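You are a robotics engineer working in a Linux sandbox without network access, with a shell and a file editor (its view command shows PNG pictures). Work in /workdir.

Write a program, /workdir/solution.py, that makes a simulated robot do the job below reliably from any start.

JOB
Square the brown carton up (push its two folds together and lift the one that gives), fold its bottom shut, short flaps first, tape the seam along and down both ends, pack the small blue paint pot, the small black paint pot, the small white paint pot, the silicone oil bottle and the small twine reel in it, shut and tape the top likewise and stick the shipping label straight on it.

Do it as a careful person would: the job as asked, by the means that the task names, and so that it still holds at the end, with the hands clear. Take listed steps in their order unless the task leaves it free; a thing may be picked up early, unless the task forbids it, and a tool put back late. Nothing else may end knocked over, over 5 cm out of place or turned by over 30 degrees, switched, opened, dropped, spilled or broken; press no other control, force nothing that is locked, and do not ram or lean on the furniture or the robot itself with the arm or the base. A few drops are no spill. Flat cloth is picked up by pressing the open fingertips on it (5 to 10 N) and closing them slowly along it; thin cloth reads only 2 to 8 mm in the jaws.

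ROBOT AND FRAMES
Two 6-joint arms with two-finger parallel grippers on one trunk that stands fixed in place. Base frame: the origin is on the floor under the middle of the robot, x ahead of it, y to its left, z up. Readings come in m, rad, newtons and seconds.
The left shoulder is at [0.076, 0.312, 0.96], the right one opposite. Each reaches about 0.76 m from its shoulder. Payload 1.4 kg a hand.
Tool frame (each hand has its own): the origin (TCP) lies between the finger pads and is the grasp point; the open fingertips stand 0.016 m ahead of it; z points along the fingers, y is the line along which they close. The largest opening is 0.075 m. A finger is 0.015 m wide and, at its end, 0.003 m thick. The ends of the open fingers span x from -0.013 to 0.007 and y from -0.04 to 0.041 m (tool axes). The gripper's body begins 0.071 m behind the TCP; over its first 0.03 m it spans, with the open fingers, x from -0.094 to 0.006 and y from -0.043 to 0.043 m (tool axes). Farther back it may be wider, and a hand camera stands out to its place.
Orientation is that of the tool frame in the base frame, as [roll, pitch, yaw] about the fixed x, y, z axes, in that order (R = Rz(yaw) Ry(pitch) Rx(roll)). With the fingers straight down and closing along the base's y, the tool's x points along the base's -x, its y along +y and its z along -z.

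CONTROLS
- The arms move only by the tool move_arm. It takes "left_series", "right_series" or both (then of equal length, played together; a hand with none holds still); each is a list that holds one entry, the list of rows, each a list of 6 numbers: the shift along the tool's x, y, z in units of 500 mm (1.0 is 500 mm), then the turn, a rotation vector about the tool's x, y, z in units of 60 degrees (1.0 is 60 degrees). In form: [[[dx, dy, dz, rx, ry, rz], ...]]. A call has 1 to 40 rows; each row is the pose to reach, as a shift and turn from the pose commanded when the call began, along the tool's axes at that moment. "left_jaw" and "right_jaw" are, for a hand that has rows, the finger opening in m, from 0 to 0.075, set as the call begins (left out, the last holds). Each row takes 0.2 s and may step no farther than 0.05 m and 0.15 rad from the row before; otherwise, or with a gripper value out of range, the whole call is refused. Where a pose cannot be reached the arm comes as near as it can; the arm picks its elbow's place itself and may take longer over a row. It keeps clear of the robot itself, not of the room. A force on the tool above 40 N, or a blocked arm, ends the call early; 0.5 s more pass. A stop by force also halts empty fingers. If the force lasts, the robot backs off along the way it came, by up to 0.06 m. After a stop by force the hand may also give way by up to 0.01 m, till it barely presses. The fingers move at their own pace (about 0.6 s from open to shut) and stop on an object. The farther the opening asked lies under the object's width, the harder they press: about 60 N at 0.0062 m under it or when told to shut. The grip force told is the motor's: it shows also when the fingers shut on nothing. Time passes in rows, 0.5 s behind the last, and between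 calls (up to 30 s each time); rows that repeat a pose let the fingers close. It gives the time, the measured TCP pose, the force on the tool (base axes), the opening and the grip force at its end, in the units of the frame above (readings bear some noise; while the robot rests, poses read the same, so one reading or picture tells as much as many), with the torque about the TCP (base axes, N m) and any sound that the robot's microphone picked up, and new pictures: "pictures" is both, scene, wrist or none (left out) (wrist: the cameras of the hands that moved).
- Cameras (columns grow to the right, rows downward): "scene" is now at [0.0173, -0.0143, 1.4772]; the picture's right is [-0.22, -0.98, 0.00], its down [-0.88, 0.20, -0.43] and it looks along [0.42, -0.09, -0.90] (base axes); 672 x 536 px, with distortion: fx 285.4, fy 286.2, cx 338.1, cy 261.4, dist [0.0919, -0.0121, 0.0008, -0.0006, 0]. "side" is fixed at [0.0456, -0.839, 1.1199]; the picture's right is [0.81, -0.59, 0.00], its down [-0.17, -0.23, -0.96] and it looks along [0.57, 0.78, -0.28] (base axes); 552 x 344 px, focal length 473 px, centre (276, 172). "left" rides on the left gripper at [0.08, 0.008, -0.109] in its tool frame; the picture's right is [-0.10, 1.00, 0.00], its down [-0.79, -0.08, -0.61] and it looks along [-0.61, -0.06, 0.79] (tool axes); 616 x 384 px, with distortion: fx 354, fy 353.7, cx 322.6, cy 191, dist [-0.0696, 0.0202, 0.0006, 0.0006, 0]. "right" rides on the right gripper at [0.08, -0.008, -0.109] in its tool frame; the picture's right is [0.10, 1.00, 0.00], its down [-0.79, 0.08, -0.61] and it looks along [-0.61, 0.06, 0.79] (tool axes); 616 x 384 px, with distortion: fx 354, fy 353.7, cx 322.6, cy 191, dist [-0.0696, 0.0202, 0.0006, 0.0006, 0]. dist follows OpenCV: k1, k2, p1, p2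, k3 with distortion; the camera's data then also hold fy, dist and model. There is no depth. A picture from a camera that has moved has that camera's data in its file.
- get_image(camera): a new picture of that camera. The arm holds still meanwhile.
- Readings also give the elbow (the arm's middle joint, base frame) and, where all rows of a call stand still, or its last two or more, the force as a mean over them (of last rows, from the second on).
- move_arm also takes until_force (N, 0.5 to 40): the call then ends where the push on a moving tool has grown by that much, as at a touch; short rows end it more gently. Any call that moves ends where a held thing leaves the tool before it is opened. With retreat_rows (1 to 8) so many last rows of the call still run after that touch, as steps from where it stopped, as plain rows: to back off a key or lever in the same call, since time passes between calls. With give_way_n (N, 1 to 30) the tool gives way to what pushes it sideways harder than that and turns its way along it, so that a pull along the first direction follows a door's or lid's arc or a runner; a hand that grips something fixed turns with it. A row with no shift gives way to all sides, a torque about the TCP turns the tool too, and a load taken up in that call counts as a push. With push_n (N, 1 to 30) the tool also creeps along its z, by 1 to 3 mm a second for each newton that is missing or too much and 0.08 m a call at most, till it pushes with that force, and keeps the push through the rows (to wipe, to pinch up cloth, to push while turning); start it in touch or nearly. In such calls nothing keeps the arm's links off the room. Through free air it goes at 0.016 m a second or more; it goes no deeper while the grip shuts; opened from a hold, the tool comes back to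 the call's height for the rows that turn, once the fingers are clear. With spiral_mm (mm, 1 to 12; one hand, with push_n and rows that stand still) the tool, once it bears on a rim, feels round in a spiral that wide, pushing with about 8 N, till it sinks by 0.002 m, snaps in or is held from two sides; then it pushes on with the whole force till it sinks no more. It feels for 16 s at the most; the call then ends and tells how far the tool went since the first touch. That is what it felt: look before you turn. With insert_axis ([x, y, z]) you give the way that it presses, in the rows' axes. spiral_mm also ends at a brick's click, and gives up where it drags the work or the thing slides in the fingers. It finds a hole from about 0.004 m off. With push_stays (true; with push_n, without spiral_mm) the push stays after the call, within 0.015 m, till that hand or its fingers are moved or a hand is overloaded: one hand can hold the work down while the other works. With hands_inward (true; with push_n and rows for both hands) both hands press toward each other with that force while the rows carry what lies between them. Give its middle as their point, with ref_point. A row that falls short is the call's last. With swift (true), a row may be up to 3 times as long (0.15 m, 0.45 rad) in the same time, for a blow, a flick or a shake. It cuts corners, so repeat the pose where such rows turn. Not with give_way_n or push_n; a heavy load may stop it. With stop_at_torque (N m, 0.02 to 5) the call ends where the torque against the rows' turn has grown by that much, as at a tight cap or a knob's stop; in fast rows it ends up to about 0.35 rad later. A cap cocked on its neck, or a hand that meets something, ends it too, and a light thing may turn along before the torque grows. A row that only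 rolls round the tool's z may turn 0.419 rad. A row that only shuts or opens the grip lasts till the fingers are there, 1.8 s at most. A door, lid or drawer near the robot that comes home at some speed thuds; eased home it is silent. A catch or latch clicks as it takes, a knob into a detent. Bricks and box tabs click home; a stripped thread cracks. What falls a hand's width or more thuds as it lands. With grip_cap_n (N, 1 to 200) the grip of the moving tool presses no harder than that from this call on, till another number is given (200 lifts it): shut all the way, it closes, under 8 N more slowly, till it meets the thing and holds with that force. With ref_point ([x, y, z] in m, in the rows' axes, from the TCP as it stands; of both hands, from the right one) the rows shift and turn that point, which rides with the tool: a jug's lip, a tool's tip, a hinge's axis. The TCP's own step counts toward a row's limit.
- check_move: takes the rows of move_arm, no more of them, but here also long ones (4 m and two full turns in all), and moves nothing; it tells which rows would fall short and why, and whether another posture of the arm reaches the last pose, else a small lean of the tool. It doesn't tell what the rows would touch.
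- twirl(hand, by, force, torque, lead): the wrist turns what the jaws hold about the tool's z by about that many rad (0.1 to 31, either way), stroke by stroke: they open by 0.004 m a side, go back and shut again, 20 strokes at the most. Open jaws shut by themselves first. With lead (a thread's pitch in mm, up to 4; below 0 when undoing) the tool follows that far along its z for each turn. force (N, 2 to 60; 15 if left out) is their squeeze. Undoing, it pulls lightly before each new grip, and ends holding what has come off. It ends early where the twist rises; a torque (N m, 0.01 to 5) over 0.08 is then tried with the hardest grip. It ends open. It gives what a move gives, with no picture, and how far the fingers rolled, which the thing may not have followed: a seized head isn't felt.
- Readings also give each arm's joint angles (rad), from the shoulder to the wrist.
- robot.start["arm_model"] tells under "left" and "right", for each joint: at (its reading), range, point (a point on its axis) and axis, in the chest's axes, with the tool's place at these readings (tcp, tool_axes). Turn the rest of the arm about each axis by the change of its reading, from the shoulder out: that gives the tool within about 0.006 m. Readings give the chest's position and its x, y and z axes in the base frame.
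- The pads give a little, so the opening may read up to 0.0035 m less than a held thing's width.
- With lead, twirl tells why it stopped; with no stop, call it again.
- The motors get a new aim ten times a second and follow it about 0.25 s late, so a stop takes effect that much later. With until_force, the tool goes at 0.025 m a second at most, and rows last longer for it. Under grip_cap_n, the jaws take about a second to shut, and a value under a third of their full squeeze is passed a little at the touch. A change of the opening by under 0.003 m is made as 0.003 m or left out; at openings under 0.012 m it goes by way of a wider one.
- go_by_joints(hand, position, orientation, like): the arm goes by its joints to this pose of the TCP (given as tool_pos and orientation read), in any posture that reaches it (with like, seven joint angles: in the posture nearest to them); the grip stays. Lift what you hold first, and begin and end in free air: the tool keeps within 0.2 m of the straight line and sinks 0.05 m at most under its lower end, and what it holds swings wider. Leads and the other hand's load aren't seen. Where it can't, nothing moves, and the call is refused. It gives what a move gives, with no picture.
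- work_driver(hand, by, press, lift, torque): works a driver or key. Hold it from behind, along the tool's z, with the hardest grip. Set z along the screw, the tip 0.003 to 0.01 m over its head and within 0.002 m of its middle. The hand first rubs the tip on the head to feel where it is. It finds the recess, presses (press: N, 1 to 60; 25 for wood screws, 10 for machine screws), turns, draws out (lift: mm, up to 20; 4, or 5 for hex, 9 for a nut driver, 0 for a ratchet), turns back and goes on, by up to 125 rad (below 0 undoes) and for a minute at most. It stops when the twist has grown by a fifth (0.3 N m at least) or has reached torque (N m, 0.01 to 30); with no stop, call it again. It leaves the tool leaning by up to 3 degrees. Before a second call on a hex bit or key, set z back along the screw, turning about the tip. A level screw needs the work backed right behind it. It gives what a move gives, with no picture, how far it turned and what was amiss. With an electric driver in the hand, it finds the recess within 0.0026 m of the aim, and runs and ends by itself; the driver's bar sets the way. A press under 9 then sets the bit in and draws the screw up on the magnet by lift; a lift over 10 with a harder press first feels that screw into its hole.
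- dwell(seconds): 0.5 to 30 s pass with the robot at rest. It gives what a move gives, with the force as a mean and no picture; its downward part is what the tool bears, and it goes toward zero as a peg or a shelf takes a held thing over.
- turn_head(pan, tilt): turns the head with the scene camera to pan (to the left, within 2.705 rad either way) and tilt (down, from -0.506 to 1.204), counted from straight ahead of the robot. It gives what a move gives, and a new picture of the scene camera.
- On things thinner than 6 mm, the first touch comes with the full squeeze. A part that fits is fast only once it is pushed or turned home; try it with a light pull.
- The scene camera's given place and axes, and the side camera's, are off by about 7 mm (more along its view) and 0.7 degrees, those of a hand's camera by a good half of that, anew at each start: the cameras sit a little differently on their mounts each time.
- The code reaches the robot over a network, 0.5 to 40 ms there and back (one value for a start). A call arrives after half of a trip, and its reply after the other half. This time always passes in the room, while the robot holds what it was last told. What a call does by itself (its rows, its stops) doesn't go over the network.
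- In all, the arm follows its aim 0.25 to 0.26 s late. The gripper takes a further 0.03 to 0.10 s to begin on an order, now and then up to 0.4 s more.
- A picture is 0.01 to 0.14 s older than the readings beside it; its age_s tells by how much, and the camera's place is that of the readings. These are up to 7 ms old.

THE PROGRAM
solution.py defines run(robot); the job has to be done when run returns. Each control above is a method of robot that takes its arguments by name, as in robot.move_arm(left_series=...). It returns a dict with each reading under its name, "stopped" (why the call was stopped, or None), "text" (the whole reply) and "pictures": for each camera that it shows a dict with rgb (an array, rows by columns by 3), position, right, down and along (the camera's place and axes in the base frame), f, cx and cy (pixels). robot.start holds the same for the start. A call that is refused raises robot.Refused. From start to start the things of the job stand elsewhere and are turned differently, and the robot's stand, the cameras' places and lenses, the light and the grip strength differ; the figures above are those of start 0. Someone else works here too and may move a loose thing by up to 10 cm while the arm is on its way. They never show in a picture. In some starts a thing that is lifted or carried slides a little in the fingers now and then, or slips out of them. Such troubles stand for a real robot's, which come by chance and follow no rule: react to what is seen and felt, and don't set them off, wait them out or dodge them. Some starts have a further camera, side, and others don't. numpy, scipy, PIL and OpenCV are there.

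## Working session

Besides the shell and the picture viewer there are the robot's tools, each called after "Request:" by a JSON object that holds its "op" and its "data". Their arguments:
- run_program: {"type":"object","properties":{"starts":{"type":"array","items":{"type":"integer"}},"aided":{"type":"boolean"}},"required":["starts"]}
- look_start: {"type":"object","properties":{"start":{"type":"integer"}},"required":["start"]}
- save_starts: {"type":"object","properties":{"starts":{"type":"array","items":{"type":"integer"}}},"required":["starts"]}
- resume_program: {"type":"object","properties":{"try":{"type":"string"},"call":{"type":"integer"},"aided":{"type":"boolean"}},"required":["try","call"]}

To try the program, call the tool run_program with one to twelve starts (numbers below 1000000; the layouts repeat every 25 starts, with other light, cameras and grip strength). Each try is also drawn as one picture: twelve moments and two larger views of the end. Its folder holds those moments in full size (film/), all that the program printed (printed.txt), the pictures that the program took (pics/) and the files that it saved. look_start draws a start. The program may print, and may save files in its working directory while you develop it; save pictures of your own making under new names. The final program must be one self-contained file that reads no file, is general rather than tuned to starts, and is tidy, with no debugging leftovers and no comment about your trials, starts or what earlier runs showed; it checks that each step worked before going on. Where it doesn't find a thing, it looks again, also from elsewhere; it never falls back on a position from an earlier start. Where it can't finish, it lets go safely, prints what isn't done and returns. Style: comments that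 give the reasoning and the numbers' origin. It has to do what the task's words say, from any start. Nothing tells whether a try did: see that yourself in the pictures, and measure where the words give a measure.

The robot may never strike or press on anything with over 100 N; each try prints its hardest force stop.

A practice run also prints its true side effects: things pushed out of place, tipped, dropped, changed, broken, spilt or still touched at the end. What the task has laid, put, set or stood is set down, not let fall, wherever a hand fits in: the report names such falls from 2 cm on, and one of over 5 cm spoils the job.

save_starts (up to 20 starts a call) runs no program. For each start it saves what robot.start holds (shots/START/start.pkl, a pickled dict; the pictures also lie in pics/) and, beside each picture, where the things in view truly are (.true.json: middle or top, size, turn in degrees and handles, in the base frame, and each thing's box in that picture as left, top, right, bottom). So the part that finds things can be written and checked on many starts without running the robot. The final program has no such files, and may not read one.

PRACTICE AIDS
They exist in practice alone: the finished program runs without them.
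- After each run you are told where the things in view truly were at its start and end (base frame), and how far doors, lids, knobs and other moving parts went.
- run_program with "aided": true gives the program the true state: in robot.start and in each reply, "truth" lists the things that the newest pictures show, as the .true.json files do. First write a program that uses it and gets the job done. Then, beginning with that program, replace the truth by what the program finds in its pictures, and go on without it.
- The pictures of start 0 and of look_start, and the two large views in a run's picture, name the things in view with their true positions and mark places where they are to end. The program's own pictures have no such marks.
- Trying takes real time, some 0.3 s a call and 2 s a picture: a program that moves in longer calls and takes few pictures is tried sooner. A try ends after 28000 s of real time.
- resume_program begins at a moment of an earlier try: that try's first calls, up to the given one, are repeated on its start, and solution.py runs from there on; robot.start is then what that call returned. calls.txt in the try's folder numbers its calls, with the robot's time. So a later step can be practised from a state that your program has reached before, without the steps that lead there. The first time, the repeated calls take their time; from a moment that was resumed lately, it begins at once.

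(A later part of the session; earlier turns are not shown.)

```bash
cd /workdir; cat src/p4_bench.py
```

```text
from p3_things import *  #dev

# ---------------------------------------------------------------------------------------------
# The job: what is known of the bench, and the tape gun's handling
# ---------------------------------------------------------------------------------------------

PARKED = {'left': frame([0.2, 0.58, 1.0], aim(50, 10)), 'right': frame([0.0, -0.66, 0.98], aim(-100, 10))}
# Before anything is found: all that lies on the bench is under 0.1 m high, but for a card that
# stands at its back.
LYING_THINGS = block(on_table(0.6, 0), 0.8, 1.8, 0.09)
BACK, BACK_HEIGHT = 0.68, 0.29

# Two grips on the gun's handle, in the gun's frame. The plain one reaches it as it is found, with
# more tilt the farther off that is. The working one is turned half round, so that the wrist can hold the gun nose down at the carton;
# it needs the gun to lie turned outward.
PLAIN_GRIPS = [frame([0.025, 0, -0.002], axes(Ry(-tilt) @ -UP, [-1, 0, 0])) for tilt in (0, 12, 24, 36)]
WORKING_GRIP = frame([0.048, 0, -0.005], axes(Ry(-15) @ -UP, [1, 0, 0]))
HANDLE = 0.014, 0.028  # what the opening reads on it
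FULL_GRIP = 200

STARTED, SPRUNG = 22, 50  # a flap that has been bent to 45 or 90 degrees springs back to these
FOLDED = 36  # from this angle on, the open fingers of one hand reach both long flaps from above
BOTTOM_UP, UPRIGHT = 0.177, 0.101  # height of the upper creases, on open flaps and on the bottom
# Edges of the fingers from tip to root: the four of the shut pair, and the back of one open finger.
SHUT_EDGES = np.array([[(tip, side * 0.003, 0.016), (root, side * 0.018, -0.04)]
                       for tip, root in ((-0.012, -0.058), (0.006, 0.006)) for side in (-1, 1)])
OPEN_EDGE = np.array([[(-0.003, -0.0405, 0.016), (-0.003, -0.0595, -0.04)]])


class Standing:
    """The standing carton: its frame on the bench, its upper creases' height, its flaps' angles."""

    def __init__(self, pose, rim, square):
        self.pose, self.rim, self.square, self.flaps = pose, rim, square, OPEN.copy()

    def plates(self, pose, square, *flaps):
        return carton_plates(pose @ frame(UP * (self.rim - WALL / 2)), square, flaps,
                             OPEN if self.rim == BOTTOM_UP else SHUT)

    def model(self, pose, *shape):
        return card(self.plates(pose, *shape))

    def box(self):
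        above = FLAP * np.cos(np.radians(min(self.flaps.min(), 85)))
        skew = HALF_WIDTH * abs(np.cos(np.radians(self.square)))
        return block(self.pose, 2 * HALF_WIDTH + CARD, 2 * (HALF_LENGTH + skew) + CARD, self.rim + above)

    def in_view(self):
        """The flaps whose angles a picture can tell: the long ones hide the short ones once they lean."""
        return (NEAR, FAR) if self.flaps[[NEAR, FAR]].max() > 15 else (NEAR, FAR, LEFT, RIGHT)

    def outline(self, picture, side=None, angle=None):
        """The pixels that the carton covers, or would cover with one flap at another angle."""
        flaps = np.where(np.arange(4) == side, angle, self.flaps)
        return picture.draw([plate.corners() for plate in self.plates(self.pose, self.square, *flaps)]) > 0

    def raised_flaps(self, picture):
        """The flaps' angles, put right where card shows beyond the outline as a raised flap would."""
        flaps = self.flaps.copy()
        beyond = (cv2.dilate(self.outline(picture).astype(np.uint8), np.ones((5, 5))) == 0) & ~picture.hidden
        for side, angle in itertools.product(self.in_view(), (SPRUNG, STARTED, 0)):
            only = beyond & self.outline(picture, side, angle)
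            if angle < self.flaps[side] - 15 and only.sum() > 25 and picture.layer('card')[only].mean() > 0.75:
                flaps[side] = angle
        return flaps

    def point(self, x, y, z=0.0):
        """A point in the carton's axes, with z counted from the upper creases."""
        return app(self.pose, [x, y, self.rim + z])

    def aim(self, heading, tilt, roll=0.0):
        return self.pose[:3, :3] @ aim(heading, tilt, roll)

    def flap(self, side, angle=0.0):
        """A frame in the middle of a flap's crease: z along the flap, x out of its outer face."""
        return self.pose @ carton_wall(side, self.square) @ frame(UP * self.rim, Ry(-angle))

    def way_down(self, side, last):
        """Angles 8 degrees apart for a finger that folds a flap, from well outside of it."""
        return range(last, int(self.flaps[side]) - 16, -8)[::-1]

    def folding(self, side, angle, R, place, reach=0.056, edges=SHUT_EDGES):
        """The tool pose in which a finger holds a flap at this angle, at a place along its crease.

        At first the finger's slanting edge bears on the flap's free edge, which presses the carton
        down and keeps it from sliding. Once the flap lies along the finger, the tip takes over.
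        """
        flap, runs = self.flap(side, angle), edges[:, 1] - edges[:, 0]
        seen = runs @ R.T @ self.flap(side)[:3, :3]
        slants = np.degrees(np.arctan2(-seen[:, 0], seen[:, 2]))
        k = slants.argmax()
        if angle >= slants[k]:
            return touching(app(flap, [0, place, reach]), R, edges[k, 0])
        share = (FLAP - reach) / np.hypot(seen[k, 0], seen[k, 2])
        return touching(app(flap, [0, place + share * seen[k, 1], FLAP]), R, edges[k, 0] + share * runs[k])


class Workplace:
    """Keeps track of the things on the bench, and finds them again when they have moved."""

    def __init__(self, robot):
        self.rig = Rig(robot)
        self.left, self.right = self.rig.arms
        self.eye = Eye(self.rig)
        self.edge = None
        self.lying, self.square, self.far_flaps = None, 2.0, OPEN  # the carton while it does not stand
        self.carton = None
        self.gun = self.gun_home = self.gun_rest = self.grip = None
        self.feeder = None
        self.items = {}

    def feeder_box(self):
        return Box(self.feeder @ frame([0.015, 0, -LABEL_HEIGHT / 2]), [0.145, 0.12, LABEL_HEIGHT])

    def clutter(self, *without):
        """Boxes round all that is on the bench, but for the things named."""
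        if self.edge is None:
            return [LYING_THINGS, block(on_table(BACK + 0.2, -0.15), 0.4, 0.8, BACK_HEIGHT)]
        boxes = {'back': block(on_table(max(BACK, self.edge + 0.44) + 0.2, -0.15), 0.4, 0.8, BACK_HEIGHT),
                 'feeder': self.feeder_box()}
        if self.carton is not None:
            boxes['carton'] = self.carton.box()
        else:
            corners = np.concatenate([plate.corners() for plate in lying_plates(frame(), self.square, self.far_flaps)])
            low, high = corners.min(0), corners.max(0)
            boxes['carton'] = Box(self.lying @ frame((low + high) / 2), high - low)
        if self.grip is None:
            boxes['handle'] = Box(self.gun, [0.12, 0.022, 0.03])
            boxes['gun'] = Box(self.gun @ frame([0.16, 0.018, 0]), [0.17, 0.125, 2 * GUN_HEIGHT])
        for item, pose in self.items.items():
            boxes[item] = block(pose, item.width, item.width, item.height)
        return [box for name, box in boxes.items() if name not in without]

    def park(self, *arms):
        """Move hands out of the head camera's view."""
        for arm in arms or self.rig.arms:
            if apart(arm.pose, PARKED[arm.name]) > 0.06:
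                arm.travel(PARKED[arm.name], self.clutter())

    def find(self, what, model, middle, reach, turns=(0,), shape=(), slack=(), picture=None, free=None):
        """Search for a thing; if that fails, again with the free hands parked and the head turned."""
        def pictures():
            yield picture or self.eye.scene()
            self.park(*(self.rig.arms if free is None else free))
            for head in (HEAD, *OTHER_HEADS):
                yield self.eye.scene(head)

        sightings = []
        for each in pictures():
            seen = search(each, model, middle, reach, turns, shape, slack)
            check(what, seen, each, model)  #dev
            if seen.clear:
                return seen
            sightings += [seen] * seen.sure
        if not sightings:
            raise Trouble(f'the {what} is not to be seen')
        return max(sightings, key=lambda seen: seen.share)

    def track(self, what, model, pose, turns=(0,), shape=(), slack=(), hand=None, picture=None, free=None):
        """Measure a thing where it was last, with a hand's camera if one is given, or else search."""
        near = self.eye.take(hand.name) if hand else picture or self.eye.scene()
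        seen = measure([near], model, pose, shape, slack)
        check(what, seen, near, model)  #dev
        if seen.clear:
            return seen
        # Someone else may have moved it by 0.1 m.
        return self.find(what, model, pose, (0.14, 0.14), turns, shape, slack, None if hand else near, free)

    def approach(self, locate, hover):
        """Bring the hands near a thing, and again if it has moved meanwhile or they had to leave."""
        pose = locate(False)
        for _ in range(3):
            hover()
            hands = [arm.pose for arm in self.rig.arms]
            before, pose = pose, locate(True)
            if apart(pose, before) < 0.012 and np.linalg.norm(turn_between(pose, before)) < 0.15:
                if any(apart(arm.pose, hand) > 0.02 for arm, hand in zip(self.rig.arms, hands)):
                    hover()
                return
        raise Trouble('it does not stay in its place')

    def lying_model(self, pose, square):
        return card(lying_plates(pose, square, self.far_flaps))

    def locate_lying(self, near=False):
        seen = self.track('carton', self.lying_model, self.lying, range(-30, 31, 10), [self.square],
                          [0.1 if self.square < 10 else 8])
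        self.lying, self.square = seen.pose, seen.shape[0]
        return self.lying

    def locate_carton(self, near=False, free=None):
        """With a hand near it, less of the carton is seen, so its shape is then taken as known."""
        carton, picture = self.carton, self.eye.scene()
        for _ in range(2):
            seen = self.track('carton', carton.model, carton.pose, range(-75, 91, 15), [carton.square, *carton.flaps],
                              [1] * 5 if near else [5, 6, 6, 6, 6], picture=picture, free=free)
            carton.pose, carton.square, carton.flaps, picture = seen.pose, seen.shape[0], seen.shape[1:], seen.pictures[0]
            expected, carton.flaps = carton.flaps, carton.raised_flaps(picture)
            if (carton.flaps == expected).all():
                break
            print('   OPEN', carton.flaps.round())  #dev
        return carton.pose

    def locate_item(self, item, hand=None, picture=None):
        seen = self.track(item.name, item.model, self.items[item], hand=hand, picture=picture)
        # Whether it stands on the mat or beside it makes 4 mm in its measured place.
        foot = ground(seen.pictures[0], *seen.pose[:2, 3])[0]
        if abs(foot[2, 3] - seen.pose[2, 3]) > MAT / 2:
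            foot[:3, 3] = measure(seen.pictures, item.model, foot).pose[:3, 3]
        self.items[item] = foot
        return foot

    def look_at_end(self):
        """A picture of the standing carton's right end and top, from the right hand's camera."""
        arm, carton = self.right, self.carton
        # The camera sees this place, in tool axes, from 0.3 m and just clear of the fingertips.
        in_view = np.array([-0.05, 0, 0.16])
        poses = [touching(carton.point(0, -HALF_LENGTH, -0.03), carton.aim(heading, tilt), in_view)
                 for heading in (80, 70, 60, 50) for tilt in (38, 30, 22)]
        arm.travel(arm.choose(poses, lambda pose: [pose], self.clutter())[0], self.clutter(), 0.075)
        picture = self.eye.take('right')
        self.park(arm)
        return picture

    def tape_on_end(self, picture):
        """Places (x, z from the bench) in a 4 mm grid on the right end wall that show tape."""
        grid = cuboid(np.arange(-0.1, 0.1, 0.004), [-HALF_LENGTH - CARD / 2], np.arange(0, self.carton.rim - 0.004, 0.004))
        taped = grid[picture.at(picture.layer('tape'), picture.project(app(self.carton.pose, grid))) > 0.5]
        keep(picture, self.carton.model(self.carton.pose, 90, *self.carton.flaps), 'end'); print('   end', len(taped), *((taped.min(0), taped.max(0), np.median(taped, axis=0)) if len(taped) else ()))  #dev
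        return taped[:, ::2]

    def see_flaps(self):
        """From above, a half-raised long flap hides in the carton's outline; from the end it shows."""
        carton = self.carton
        self.locate_carton()
        pictures = [self.eye.scene(), self.look_at_end()]

        def agreement(side, angle):
            # Of angles that the pictures cannot tell apart, the one that was expected wins.
            return sum((picture.layer('card') - 0.5)[carton.outline(picture, side, angle) & ~picture.hidden].sum()
                       for picture in pictures) - abs(angle - carton.flaps[side])

        for side in 2 * carton.in_view():
            carton.flaps[side] = max([carton.flaps[side], *range(0, 91, 6)], key=lambda angle: agreement(side, angle))
        print('   flaps', carton.flaps.round(), flaps()); [keep(p, carton.model(carton.pose, carton.square, *carton.flaps), 'flaps') for p in pictures]  #dev

    def see_which_way_up(self):
        """With its bottom taped it has one outline whichever way up it is; the tape on its end tells."""
        if self.carton is None:
            self.carton = Standing(self.lying @ frame([-FLAP / 2, 0, 0]), UPRIGHT, 90.0)
        self.carton = Standing(self.carton.pose, BOTTOM_UP, 90.0)
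        self.carton.flaps = SHUT.copy()
        self.park()
        pose = self.find('carton', self.carton.model, self.carton.pose, (0.15, 0.15), range(-30, 31, 15),
                         [90, *SHUT], [3] * 5).pose
        self.carton.pose = pose
        taped = self.tape_on_end(self.look_at_end())
        if len(taped) < 30:
            raise Trouble("no tape is seen on the carton's end")
        x, z = np.median(taped, axis=0)
        if z < 0.05:
            self.carton = Standing(pose, UPRIGHT, 90.0)
        elif z < 0.11 and x > 0:
            self.carton, self.lying, self.square = None, pose @ frame([FLAP / 2, 0, 0]), 90.0
        elif z < 0.11:
            raise Trouble('the carton lies with its opening away from the hands')

    def see_open_carton(self):
        """While all its flaps are open it may lie, flat or squared to any degree, or stand."""
        picture, standing = self.eye.scene(), Standing(self.lying, BOTTOM_UP, 85.0)
        lying = max((search(picture, self.lying_model, self.lying, (0.14, 0.14), range(-30, 31, 15), [square], [8])
                     for square in (2, 25, 50, 75, 100)), key=lambda seen: seen.merit)
        upright = search(picture, standing.model, self.lying @ frame([0.05, 0, 0]),
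                         (0.16, 0.14), range(-30, 31, 15), [85, *OPEN], [8] * 5)
        check('carton', lying, picture, self.lying_model); print('   upright', round(upright.merit, 2), round(lying.merit, 2))  #dev
        if not (lying.sure or upright.sure):
            raise Trouble('the carton is not to be seen')
        if upright.merit > lying.merit:
            self.carton, standing.pose, standing.square = standing, upright.pose, upright.shape[0]
        else:
            self.lying, self.square = lying.pose, max(lying.shape[0], 2)

    def survey(self):
        """Calibrate on the flat carton, then find everything else."""
        self.park()
        flat = self.find('flat carton', flat_carton, on_table(0.45, -0.18), (0.2, 0.2), range(-40, 41, 10)).pose
        scenes, views = [self.eye.scene()], []
        flat = measure(scenes, flat_carton, flat).pose
        for arm in self.rig.arms:
            outline = app(flat, RING * [0.14, 0.2, 0] + [0, -HALF_WIDTH, 0])
            for angles in self.eye.viewpoints(arm, outline, self.clutter()):
                arm.travel(arm.posture(angles).tools[0], self.clutter(), jaw=0)
                picture = self.eye.take(arm.name)
                views.append((arm, arm.angles, picture))
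            self.park(arm)
        scenes.append(self.eye.scene())
        again = measure(scenes[1:], flat_carton, flat)
        if not again.sure or apart(again.pose, flat) > 0.003:
            raise Trouble('the carton was moved during the calibration')
        self.lying = self.eye.calibrate(flat, scenes, views)
        picture = self.eye.scene()
        self.gun = self.gun_home = self.find('tape gun', gun, frame([0.44, -0.56, TABLE + GUN_HEIGHT]),
                                             (0.2, 0.24), range(-40, 41, 10), picture=picture).pose
        self.feeder = self.find('label', feeder, frame([0.6, 0.1, TABLE + LABEL_HEIGHT]), (0.2, 0.3),
                                range(-30, 31, 15), picture=picture).pose
        self.items = {item: self.find(item.name, item.model, frame([0.44, 0.12, TABLE + MAT]), (0.24, 0.32),
                                      picture=picture).pose for item in ITEMS}
        self.edge = bench_edge(picture)

    def take_gun(self, grip, free=None):
        arm = self.right

        def locate(near):
            self.gun = self.track('tape gun', gun, self.gun, range(-30, 31, 10), hand=near and arm, free=free).pose
            return self.gun

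        def hover():
            arm.travel(moved(self.gun @ grip, UP * 0.07), self.clutter(), jaw=0.06)

        self.approach(locate, hover)
        pose = self.gun @ grip
        arm.lead([moved(pose, UP * 0.045), moved(pose, UP * 0.02), pose, pose])
        if not HANDLE[0] < arm.grip(0, FULL_GRIP) < HANDLE[1]:
            raise Trouble("the fingers missed the gun's handle")
        self.hold_gun(grip)
        trace_gun('grip')  #dev
        arm.go(moved(pose, UP * 0.02), moved(pose, UP * 0.1), step=0.02)
        trace_gun('lifted')  #dev
        self.feel_gun()

    def hold_gun(self, grip):
        self.grip = grip
        self.right.load = Load(np.c_[app(inv(grip), GUN_BALLS[:, :3]), GUN_BALLS[:, 3]], GUN_WEIGHT,
                               app(inv(grip), GUN_MIDDLE))

    def feel_gun(self):
        if self.right.opening < HANDLE[0]:
            raise Trouble('the gun has slipped out of the fingers')

    def see_gun_in_hand(self):
        """Correct the grip by how the held gun is seen; it can slide and turn between the pads."""
        pictures = [self.eye.scene(), self.eye.take('right')]

        def held(grip):
            return gun(self.right.pose @ inv(grip))

        grip = max((self.grip @ frame(R=Ry(droop)) for droop in range(-24, 25, 4)),
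                   key=lambda grip: pictures[0].best_shift(held(grip), ZERO[None])[1])
        # The pads' normal is the tool's y; the other spreads are for the arm's own errors.
        x, _, share = fit(pictures, lambda x: held(grip @ twist(x)),
                          [0.008, 0.002, 0.004, 0.015, 0.06, 0.015], (0.016, 0.01, 0.006, 0.004))
        print('   droop', np.degrees(turn_between(self.grip, grip)).round(), [round(pictures[0].best_shift(held(self.grip @ frame(R=Ry(d))), ZERO[None])[1], 2) for d in range(-24, 25, 4)]); check_held(x, share, pictures, self.right.pose @ inv(grip @ twist(x)), self.right.pose @ inv(self.grip))  #dev
        if share < 0.4:
            raise Trouble('the gun is not as expected in the hand')
        self.hold_gun(grip @ twist(x))

    def put_gun(self, place):
        arm, pose = self.right, place @ self.grip
        arm.travel(moved(pose, UP * 0.09), self.clutter())
        self.feel_gun()
        arm.lead([moved(pose, UP * 0.04), moved(pose, UP * 0.012)])
        # With the weight no longer allowed for, the soft arm lets the gun down on the bench.
        arm.load, self.grip, self.gun = Load(), None, place
        arm.go(pose, step=0.01)
        arm.grip(0.06)
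        arm.go(moved(pose, UP * 0.09))

    def plain_grip(self, *places):
        return self.right.choose(PLAIN_GRIPS, lambda grip: [moved(place @ grip, UP * z) for place in places
                                                            for z in (0, 0.07)])[0]

    def rest_for_gun(self):
        """A bare place, as far to the right as can be, at which both grips reach the gun."""
        picture, grips = self.eye.scene(), (self.plain_grip(self.gun), WORKING_GRIP)
        bare = np.maximum(picture.layer('bench'), picture.draw([points for points, _ in gun(self.gun)]) > 0)
        head = np.r_[RING * 0.06 + ROLL, RING[::2] * 0.03 + ROLLER, RING[::2] * 0.03 + [0.19, -0.01, 0]]
        places = [frame([x, y, TABLE + GUN_HEIGHT], Rz(yaw)) for x, y, yaw
                  in itertools.product(np.arange(0.22, 0.43, 0.02), np.arange(-0.77, -0.52, 0.02), range(0, 46, 5))]

        def cost(place):
            taken = 1 - picture.at(bare, picture.project(app(place, head - UP * GUN_HEIGHT))).mean()
            return 2 * taken + 0.7 * app(place, ROLL)[1]

        # The gun rests on its roll, which has to be well on the bench.
        return self.right.choose([place for place in places if app(place, ROLL)[0] > self.edge + 0.065],
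                                 lambda place: [moved(place @ grip, UP * z) for grip in grips for z in (0, 0.07)],
                                 cost=cost)[0]
```

```bash
cd /workdir; sed -n 1,450p src/p5_job.py
```

```text
from p4_bench import *  #dev

# ---------------------------------------------------------------------------------------------
# The job's steps
# ---------------------------------------------------------------------------------------------

TRIES = 4
FLAT_FOLDS = HALF_LENGTH, -HALF_LENGTH - 2 * HALF_WIDTH  # y of the flat carton's two folds

ITEM_JAW, ITEM_GRIP = 0.07, 20  # that force carries the items and dents none
# The right hand packs with its camera to the right and raised. In the carton's right half that
# stays above the right flap. For each item: x, y in the carton and the hand's lean from the wall.
PACKING_AIM = aim(0, 9, 180)
SLOTS = (0.044, -0.076, 14), (-0.044, -0.076, -14), (0.044, -0.01, 14), (0, -0.043, 0), (-0.044, -0.01, -14)
LABEL_ASIDE = -0.022  # on the near half of the top, as the card on the bench shows it


class Roller:
    """Guides the gun's roller in the plane of the seam: y along it, z up from the upper creases.

    Tape sticks only under 3 N or more, and at 8 N the held carton slides. The force readings are too
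    rough for that, so the joints' springs are set for the force, with their friction allowed for.
    """
    TOP = CARD + ROLLER_RADIUS

    def __init__(self, arm, carton, grip):
        self.arm, self.carton, self.grip, self.part = arm, carton, grip, app(inv(grip), ROLLER)
        self.last, self.friction, self.steering = arm.angles, np.zeros(6), np.zeros(3)

    @staticmethod
    def pose(carton, y, z, lean=0.0):
        """The gun nose down with its roller at y, z."""
        return touching(carton.point(0, y, z), carton.pose[:3, :3] @ Rx(-lean) @ axes([-1, 0, 0], -UP), ROLLER)

    @property
    def place(self):
        return app(inv(self.carton.pose), app(self.arm.pose, self.part)) - UP * self.carton.rim

    def move(self, y, z, push=ZERO):
        """One step toward y, z: with this push along it, and steered by the last miss across it."""
        arm, normal = self.arm, push / max(np.linalg.norm(push), 1e-9)
        # The gun leans more as it goes, as the wrist needs.
        pose = self.pose(self.carton, y, z, np.interp(y, [-0.11, -0.05, 0.04], [0, 2, 15])) @ self.grip
        angles = arm.solve(pose)[0]
        self.friction += (abs(angles - self.last) / 0.008).clip(0, 1) * (np.sign(angles - self.last) * FRICTION
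                                                                         - self.friction)
        self.last = angles
        self.steering -= 0.4 * normal * (normal @ self.steering)
        force = self.carton.pose[:3, :3] @ (push + self.steering)
        before = arm.rig.heard.count('rip')  #dev
        arm.rig.play({arm: [arm.target(pose, force, self.part, self.friction / SERVO)]}, 0.008)
        miss = self.place - [0, y, z]
        print(f'({normal[1] + normal[2]:.0f}', *(self.place * 1000).round().astype(int), end='r' * (arm.rig.heard.count('rip') - before) + ') ') if VERBOSE else 0  #dev
        if np.abs(miss).max() > 0.045:
            raise Trouble('the roller has lost the carton')
        self.steering = (self.steering - 80 * (miss - normal * (normal @ miss))).clip(-3, 3)

    def climb(self, z):
        """Set the tape on the right wall at z and roll up it on to the top. Returns y at the wall."""
        push = np.array([0, 6.0, 0])
        for share in (0.5, 1, 1):
            self.move(self.place[1], z, share * push)
        wall = self.place[1]
        if abs(wall + HALF_LENGTH + ROLLER_RADIUS) > 0.025:
            raise Trouble('the roller does not meet the wall')
        while self.place[2] < -0.012 and z < 0.01:
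            z += 0.01 if z < -0.025 else 0.005
            self.move(wall, z, push)
            wall += (self.place[1] - wall).clip(-0.004, 0.004) / 2
        # Pushed over the edge it would spring ahead by 10 mm for each newton, so it is lifted round.
        for ahead, z in ((0, z), (0, 0.012), (0.004, self.TOP + 0.01), (0.023, self.TOP + 0.012)):
            self.move(wall + ahead, z)
        for _ in range(4):
            # It bears safely once its axle is 10 mm in from the edge.
            if self.place[1] < wall + ROLLER_RADIUS + 0.01:
                self.move(wall + 0.028, self.TOP + 0.012)
        for push in (3, 6):
            self.move(max(self.place[1], wall + 0.026), self.TOP, -push * UP)
        return wall

    def run(self, end):
        start = self.place[1]
        for y in np.linspace(start, end, 2 + int(abs(end - start) / 0.014))[1:]:
            if self.place[2] < 0:
                raise Trouble('the roller has run off the top')
            self.move(y, self.place[2], -6 * UP)


class Job(Workplace):
    def __init__(self, robot):
        super().__init__(robot)
        self.flat_goal = self.home = self.in_hand = self.taken_at = None
        self.turning = False  # while the carton is being turned over

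    # ----- Squaring up -----

    def lean_at_fold(self, arm, flat):
        """How a hand best leans (heading, tilt, roll) with its fingertips at its fold, and the merit.

        The hands lean outward by about 45 degrees, so that the walls can rise between them, and
        they should face the folds as squarely as their reach allows.
        """
        if arm is self.left:
            y, best = FLAT_FOLDS[0] + 0.011, (-75, 42)
            leans = itertools.product((-90, -75, -60, -45), (30, 36, 42, 48, 54), (-90, 90))
        else:
            y, best = FLAT_FOLDS[1] - 0.017, (62, 45)
            leans = itertools.product((35, 44, 53, 62, 75), (38, 45), (90, -90))
        return arm.choose(leans, lambda lean: [touching(app(flat, [0, y, z]), flat[:3, :3] @ aim(*lean))
                                               for z in (0, 0.04)], self.clutter('carton'),
                          cost=lambda lean: abs(lean[0] - best[0]) / 600 + abs(lean[1] - best[1]) / 300)

    def make_room(self):
        """Lay the gun out of the way, and choose where the carton is squared and where it stands."""
        self.park()
        self.gun_rest = self.rest_for_gun()
        self.move_gun(self.gun_rest)

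        def merit(flat):
            # Standing the carton up is easiest from x = 0.49, y = -0.18.
            return (sum(self.lean_at_fold(arm, flat)[1] for arm in self.rig.arms)
                    - 0.2 * abs(flat[1, 3] + 0.18) - 0.8 * abs(flat[0, 3] - 0.49) - abs(yaw_of(flat)) / 600)

        self.flat_goal = max((on_table(x, y, yaw) for x in (0.43, 0.46, 0.49) if x > self.edge + 0.08
                              for y in np.arange(-0.36, -0.17, 0.015) for yaw in (-20, -10, 0, 10)), key=merit)
        # Both hands reach all of the carton at y = -0.225. To turn it needs a circle of 0.132 m,
        # and the items' mat goes up to 0.055 m beyond them.
        self.home = on_table(max(0.46, self.edge + 0.1),
                             min(-0.225, *(pose[1, 3] - 0.19 for pose in self.items.values())), 4)
        while self.feeder_box().distance(self.home[:3, 3] + [0.02, 0, 0.03]) < 0.15:
            self.home[1, 3] -= 0.005
        if VERBOSE: print('  rest', self.gun_rest[:2, 3].round(2), round(yaw_of(self.gun_rest)), 'flat', self.flat_goal[:2, 3], round(yaw_of(self.flat_goal)), *[(self.lean_at_fold(a, self.flat_goal)[0], np.round(a.chosen, 3)) for a in self.rig.arms], 'home', self.home[:2, 3].round(3))  #dev

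    def move_gun(self, place):
        self.take_gun(self.plain_grip(self.gun, place))
        self.put_gun(place)
        self.park(self.right)
        self.gun = self.track('tape gun', gun, self.gun, range(-30, 31, 10)).pose
        if apart(self.gun, place) > 0.025 or abs(wrapped(yaw_of(self.gun) - yaw_of(place))) > 8:
            raise Trouble('the gun does not lie where it was put')

    def put_gun_back(self):
        self.move_gun(self.gun_home)

    def slide_flat(self):
        """Slide the flat carton to its place under the open fingertips, which hold better than the bench."""
        arm, goal = self.right, self.flat_goal

        def fingers(flat, z):
            return touching(app(flat, [0, -0.08, z]), flat[:3, :3] @ aim(0, 15))

        for _ in range(4):
            self.locate_lying()
            if apart(self.lying, goal) < 0.015 and abs(yaw_of(inv(goal) @ self.lying)) < 7:
                return
            self.approach(self.locate_lying,
                          lambda: arm.travel(fingers(self.lying, 0.05), self.clutter(), jaw=0.075))
            start = self.lying
            arm.lead([fingers(start, 0.025)])
            arm.go(fingers(start, 0.007), push=-8 * UP, step=0.01)
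            # The bench's friction takes about half of the push, and the carton turns less than the hand.
            push = 4 * unit(goal[:3, 3] - start[:3, 3]) - 8 * UP
            end = fingers(goal, 0.007) @ frame(R=Rz(np.clip(yaw_of(inv(goal) @ start), -10, 10)))
            arm.go(blend(fingers(start, 0.007), end, 0.5), end, push=push, step=0.012)
            arm.lead([end], 4, push, step=0.012)
            arm.go(moved(arm.pose, UP * 0.06), step=0.015)
            self.lying = goal
            self.park(arm)
        if apart(self.locate_lying(), goal) > 0.03 or abs(yaw_of(inv(goal) @ self.lying)) > 15:
            raise Trouble('the flat carton does not slide to its place')

    def push_folds(self):
        """Press the two folds together and lift the right one, which gives."""
        left, right = self.rig.arms
        (stop, merit), ((heading, tilt, roll), _) = (self.lean_at_fold(arm, self.lying) for arm in self.rig.arms)
        if VERBOSE: print('   leans', stop, round(merit, 2), np.round(left.chosen, 3), heading, tilt, roll, np.round(right.chosen, 3))  #dev
        if merit < -0.45:
            raise Trouble('the left hand has no room at its fold')

        def at_left(out, z):
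            return touching(app(self.lying, [0, FLAT_FOLDS[0] + out, z]), self.lying[:3, :3] @ aim(*stop))

        def at_wall(angle, along, z=0.004, tilt=tilt, shift=ZERO):
            """The right fingertips that far along the right wall when it has risen by angle."""
            place = Rx(-angle) @ [0, -along, 0] + [0, -HALF_LENGTH, z] + shift
            return touching(app(self.lying, place), self.lying[:3, :3] @ aim(heading, tilt, roll))

        def astride(angle, z=0.0):
            """The open fingers over the fold: one tip on the right wall, the other z above the top one."""
            tilt = np.interp(angle, [90, 135], [35, 15])
            half = aim(heading, tilt, 90)[:, 1] * 0.0375
            half *= np.sign(half[2])
            return at_wall(angle, 2 * HALF_WIDTH - 2 * half[2] / np.sin(np.radians(angle)), CARD + z, tilt, half * [0, 1, 1])

        def hover():
            left.travel(at_left(0.011, 0.045), self.clutter(), 0, 0.015)
            # The gap between the right fingertips takes the fold's edge.
            right.travel(at_wall(0, 0.172, 0.045), self.clutter(), 0.008, 0.015)

        self.approach(self.locate_lying, hover)
        self.rig.lead([(at_left(0.011, z), at_wall(0, 0.172, z)) for z in (0.025, 0.008, -0.002)])
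        inward = self.lying[:3, 1]
        # The squeeze gives the friction that lifts the fold; as the wall rises it is eased off.
        for squeeze, angle in ((4, 0), (12, 0), (12, 12), (6, 20), (2, 40))[0 if self.square < 18 else 3:]:
            lift = inward * squeeze + UP * (1 if angle else -2)
            self.rig.play({left: [left.target(at_left(-0.001, 0.004), -inward * squeeze - 3 * UP)],
                           right: [right.target(at_wall(angle, 0.15 - angle / 13000), lift)]}, 0.012)
            trace(f'F{squeeze} a{angle}', self.lying)  #dev
        right.lead([at_wall(angle, 0.137, tilt=tilt) for angle, tilt in ((55, 40), (70, 38), (85, 35))], 5, step=0.012)
        trace('85', self.lying)  #dev
        # The creases spring back by 45 degrees, so they are opened that much too far. There the
        # left hand is in the way; a press from above keeps the carton from sliding without it.
        right.lead([astride(82, 0.016), astride(86, 0.012), astride(90, 0.003)], 5, jaw=0.075, step=0.012)
        trace('90', self.lying)  #dev
        right.go(astride(92), push=inward - 9 * UP, step=0.012)
        trace('top', self.lying)  #dev
        left.go(at_left(0.02, 0.05), at_left(0.06, 0.17), step=0.02)
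        self.park(left)
        right.go(*map(astride, (105, 120, 138)), push=inward - 8 * UP, step=0.012)
        trace('over', self.lying)  #dev
        right.go(*[astride(angle, 0.01) for angle in (130, 115, 100, 85)], astride(85, 0.08), step=0.015)
        trace('off', self.lying)  #dev

    def square_up(self):
        if self.carton is not None or self.square > 68:
            return
        if self.square < 10:
            self.slide_flat()
        self.push_folds()
        self.square = 80.0
        self.park()
        self.locate_lying()
        if self.square < 68:
            raise Trouble('the carton is not square')

    def set_up(self):
        self.square_up()
        if self.carton is None:
            self.stand_up()

    def stand_up(self):
        """Pinch the upper one of the near flaps and tip the lying carton over its far edge."""
        arm, hold = self.right, FLAP - 0.022  # from the flap's crease to the pinch
        taped = self.far_flaps.any()
        beyond = CARD if taped else FLAP

        def pinch(edge, angle, tilt, raised=0.0):
            """For the carton tipped by angle, with the flap raised about its crease."""
            crease = edge @ frame(R=Ry(angle)) @ frame([-WALL - beyond, 0, 2 * HALF_WIDTH + 0.002], Ry(raised))
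            return frame(app(crease, [-hold, 0, 0]), edge[:3, :3] @ aim(0, tilt, 90))

        def far_edge():
            return self.lying @ frame([WALL / 2 + beyond, -2 * HALF_WIDTH * np.cos(np.radians(self.square)), 0])

        def way_in(tilt):
            # The lower finger comes down behind the flap's edge and then slips under it.
            pose, back = pinch(far_edge(), 0, tilt), self.lying[:3, :3] @ [-0.04, 0, 0]
            return [moved(pose, back + UP * 0.05), moved(pose, back), pose]

        tilt = arm.choose((70, 62, 54, 46), way_in, opening=0.06, cost=lambda tilt: -tilt / 400)[0]
        if VERBOSE: print('   tilt', tilt, np.round(arm.chosen, 3))  #dev
        self.approach(self.locate_lying, lambda: arm.travel(way_in(tilt)[0], self.clutter(), 0.06, 0.015))
        start, goal = far_edge(), self.home @ frame([-HALF_WIDTH, 0, 0])
        goal[0, 3] = max(goal[0, 3], self.edge + 0.07)
        arm.lead(way_in(tilt), 4)
        # The flap has to line up with the fingers as they shut, or they press the carton flat.
        arm.go(pinch(start, 0, tilt, 78 - tilt), jaw=0.02, step=0.01)
        if not 0.001 < arm.grip(0, FULL_GRIP) < 0.006:
            raise Trouble('the fingers missed the flap')
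        # The far edge trails behind up to the angle at which the carton balances on it: 59 degrees,
        # or 38 with that end shut. Listed are the share of the pull, that angle and the hand's tilt.
        for pulled, angle, tilt in ((0.05, 18, min(tilt + 4, 68)),
                                    *(((1, 24, 54), (1, 36, 44)) if taped else ((0.6, 36, 42), (1, 45, 24)))):
            arm.go(pinch(blend(start, goal, pulled), angle, tilt, 12 if taped else 15))
            trace(f'tip {angle}', goal)  #dev
        # Between loose fingers the edge bears on the bench again, and they steer the carton over it.
        arm.grip(0.02)
        arm.go(*[pinch(goal, angle, min(tilt, max(84 - angle, 24))) for angle in (48, 60, 75, 92)], step=0.02)
        trace('up', goal)  #dev
        arm.grip(0.06)
        arm.go(moved(arm.pose, UP * 0.06), step=0.02)
        trace('out', goal)  #dev
        self.carton = Standing(goal @ frame([HALF_WIDTH, 0, 0]), UPRIGHT if taped else BOTTOM_UP, self.square)
        self.park()
        self.locate_carton()

    # ----- The flaps -----

    def hover_over(self, arm, pose_of, jaw=0.0):
        """Bring a hand over a pose on the carton."""
        self.approach(self.locate_carton, lambda: arm.travel(moved(pose_of(), UP * 0.035), self.clutter(), jaw, 0.015))

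    def pinch_flap(self, side):
        """Pinch an upright flap with slanting fingers, which bends it in by 45 degrees.

        A mere push would slide the carton. Returns the hand's pose for any angle of the flap.
        """
        arm, carton = self.right, self.carton

        def pinching(way, angle, hand=None):
            slant, roll, place = way
            return frame(app(carton.flap(side, angle), [0, place, FLAP - 0.015]),
                         carton.flap(side, hand or angle)[:3, :3] @ Rx(slant) @ aim(0, 0, roll))

        def poses(way):
            astride = pinching(way, carton.flaps[side] + 14, 45)
            return [moved(astride, UP * 0.07), astride, pinching(way, 45), pinching(way, 75 if side == FAR else 45)]

        # The far flap is taken from the right, clear of the near flap and of the left hand.
        ways = (itertools.product((35, 40, 45, 50), [90], [-0.08]) if side == FAR else
                itertools.product(range(-40, 41, 10), (-90, 90), np.arange(-3, 4) * 0.01))
        plates = carton.plates(carton.pose, carton.square, *carton.flaps)
        way = arm.choose(ways, poses, [] if side == FAR else plates[:3 * side + 1] + plates[3 * side + 2:], 0.06,
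                         cost=lambda way: -way[0] / 1000 if side == FAR else abs(way[0]) / 1000 + abs(way[2]) / 2)[0]
        if VERBOSE: print('   way', side, way, np.round(arm.chosen, 3))  #dev
        self.approach(self.locate_carton, lambda: arm.travel(poses(way)[0], self.clutter(), 0.07, 0.015))
        over, astride, bent, _ = poses(way)
        arm.lead([blend(over, astride, 0.6), astride], 4)
        for share, jaw in ((0.4, 0.04), (0.8, 0.02), (1, 0.004)):
            arm.lead([blend(astride, bent, share)], 4, jaw=jaw)
        trace(f'bent {arm.squeeze}', carton.pose)  #dev
        carton.flaps[side] = 45
        return lambda angle, hand=None: pinching(way, angle, hand)

    def release_flap(self, side, pinching, rest):
        """Let a pinched flap spring back to its rest, and draw the fingers off it without a touch."""
        arm, loose = self.right, pinching(rest, 45)
        arm.go(pinching(45), step=0.012)
        arm.grip(0.03)
        arm.go(loose, jaw=0.03 + (45 - min(rest, 45)) * 0.0017, step=0.01)
        out = moved(loose, 0.05 * self.carton.flap(side, 40)[:3, 2])
        arm.go(out, moved(out, UP * 0.05), step=0.02)
        trace('left', self.carton.pose)  #dev
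        self.carton.flaps[side] = rest

    def start_flap(self, side):
        """Bend a short flap in so far that it can be pressed down from above."""
        if self.carton.flaps[side] < 12:
            self.release_flap(side, self.pinch_flap(side), STARTED)
            # On its way in between the long flaps it has pulled the carton halfway square.
            self.carton.square = (self.carton.square + 90) / 2

    def crease_flap(self, side):
        """Fold a short flap on down into the carton, so far that it springs back only to shut."""
        arm, carton, k = self.right, self.carton, 1 if side == LEFT else -1

        def shape(angle):
            # On its way down between the long walls the flap pulls the carton square.
            return Standing(carton.pose, carton.rim, np.interp(angle, [10, 110], [carton.square, 88]))

        def pressing(angle):
            lean = np.interp(angle, [56, 110], [35, 0])
            R = shape(angle).flap(side)[:3, :3] @ Rz(-90 * k) @ Rx(lean * k) @ aim(0, 10)
            return shape(angle).folding(side, angle, R, 0.033 * k, edges=OPEN_EDGE * [1, k, 1])

        self.start_flap(side)
        angles = carton.way_down(side, 56)
        self.hover_over(arm, lambda: pressing(angles[0]), 0.075)
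        arm.lead([moved(pressing(angles[0]), UP * 0.012), *map(pressing, angles)], 9)
        trace('56', carton.pose)  #dev
        arm.lead([pressing(angle) for angle in range(64, 129, 8)], 12)
        trace('128', carton.pose)  #dev
        # The other finger comes down outside the wall. 11 mm between them make 170 degrees.
        astride = touching(app(shape(128).flap(side), [-0.008, 0.033 * k, -0.036]), pressing(128)[:3, :3])
        for share in (0.25, 0.5, 0.75, 1):
            arm.lead([blend(pressing(128), astride, share)], 12, jaw=0.075 - 0.05 * share)
        arm.grip(0.011)
        caught = arm.squeeze > 0.7  # the crease pushes back with 2 N
        trace(f'pinched {arm.squeeze}', carton.pose)  #dev
        arm.grip(0.04)
        arm.go(moved(arm.pose, UP * 0.02), jaw=0.06, step=0.01)
        arm.go(moved(arm.pose, UP * 0.12), step=0.02)
        trace('out', carton.pose)  #dev
        if not caught:
            raise Trouble('the flap has slipped past the fingers')
        carton.flaps[side], carton.square = 95, 88

    def fold(self, arm, side, poses_of):
        """Push a flap down through poses that lie 8 degrees apart, and hold it there."""
        carton, poses = self.carton, poses_of()
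        arm.lead([moved(poses[0], UP * 0.012), *poses[:-7]], 10)
        trace('half', carton.pose)  #dev
        # Up to here the push is mostly sideways, and the carton may have slid by 15 mm.
        carton.flaps[side] = max(carton.flaps[side], 30)
        self.locate_carton(True, free=[])
        arm.lead(poses_of()[-7:], 12)
        trace('down', carton.pose)  #dev
        if app(arm.pose, TIP)[2] > carton.point(0, 0, 0.024)[2]:
            raise Trouble('a flap does not go down')
        carton.flaps[side] = 90

    def hold_right_flap(self):
        """Over the packed things the right flap cannot be creased, so the right hand holds it shut."""
        carton = self.carton

        def poses():
            # At the end the hand swings round to the right, out of the near flap's way.
            first, last = frame(R=carton.aim(-40, 17, -120)), frame(R=carton.aim(35, 18, -55))
            return ([carton.folding(RIGHT, angle, first[:3, :3], 0.035) for angle in carton.way_down(RIGHT, 88)]
                    + [touching(app(carton.flap(RIGHT, angle), [0, 0.035, 0.056]), blend(first, last, share)[:3, :3])
                       for angle, share in ((92, 0.5), (96, 1))])

        self.start_flap(RIGHT)
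        self.hover_over(self.right, lambda: poses()[0])
        self.fold(self.right, RIGHT, poses)

    def fold_near_flap(self):
        """The left hand folds it, while the right one holds the right flap shut or the far one still."""
        left, right, carton = self.left, self.right, self.carton

        def poses():
            return [carton.folding(NEAR, angle, carton.aim(-80, 52, -90), -0.045)
                    for angle in (*carton.way_down(NEAR, 88), 92, 92)]

        holding, pinching = carton.rim == UPRIGHT and carton.flaps[NEAR] < 25, None
        if holding:
            carton.flaps[RIGHT] = min(carton.flaps[RIGHT], SPRUNG)
            self.hold_right_flap()
        elif carton.flaps[FAR] < FOLDED:
            pinching = self.pinch_flap(FAR)
        self.locate_carton(True, free=[left])
        way = poses()
        left.travel(moved(way[0], UP * 0.035), self.clutter(), 0, 0.015)
        self.fold(left, NEAR, poses)
        left.go(way[-6], moved(way[-9], UP * 0.06), step=0.02)
        carton.flaps[NEAR] = SPRUNG
        self.park(left)
        if pinching:
            self.locate_carton(True, free=[left])
            self.fold_far_flap(pinching)
        elif holding:
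            right.go(moved(right.pose, [0, -0.02, 0.12]))

    def fold_far_flap(self, pinching=None):
        pinching = pinching or self.pinch_flap(FAR)
        # At 80 degrees the lower finger meets the short flap.
        self.right.lead([pinching(angle) for angle in (56, 68, 80, 80)], 6, step=0.012)
        trace('far', self.carton.pose)  #dev
        self.right.go(pinching(62), step=0.012)
        self.release_flap(FAR, pinching, SPRUNG - 6)

    def fold_flaps(self):
        """Fold those flaps that stand open, the short ones first."""
        carton = self.carton
        steps = [(LEFT, lambda: self.crease_flap(LEFT)), (RIGHT, lambda: self.crease_flap(RIGHT)),
                 (NEAR, self.fold_near_flap), (FAR, self.fold_far_flap)]
        for side, step in steps:
            # Over the packed things the right flap is folded together with the near one.
            if (side in carton.in_view() and carton.flaps[side] < (70 if side % 2 else FOLDED)
                    and (side != RIGHT or carton.rim == BOTTOM_UP)):
```

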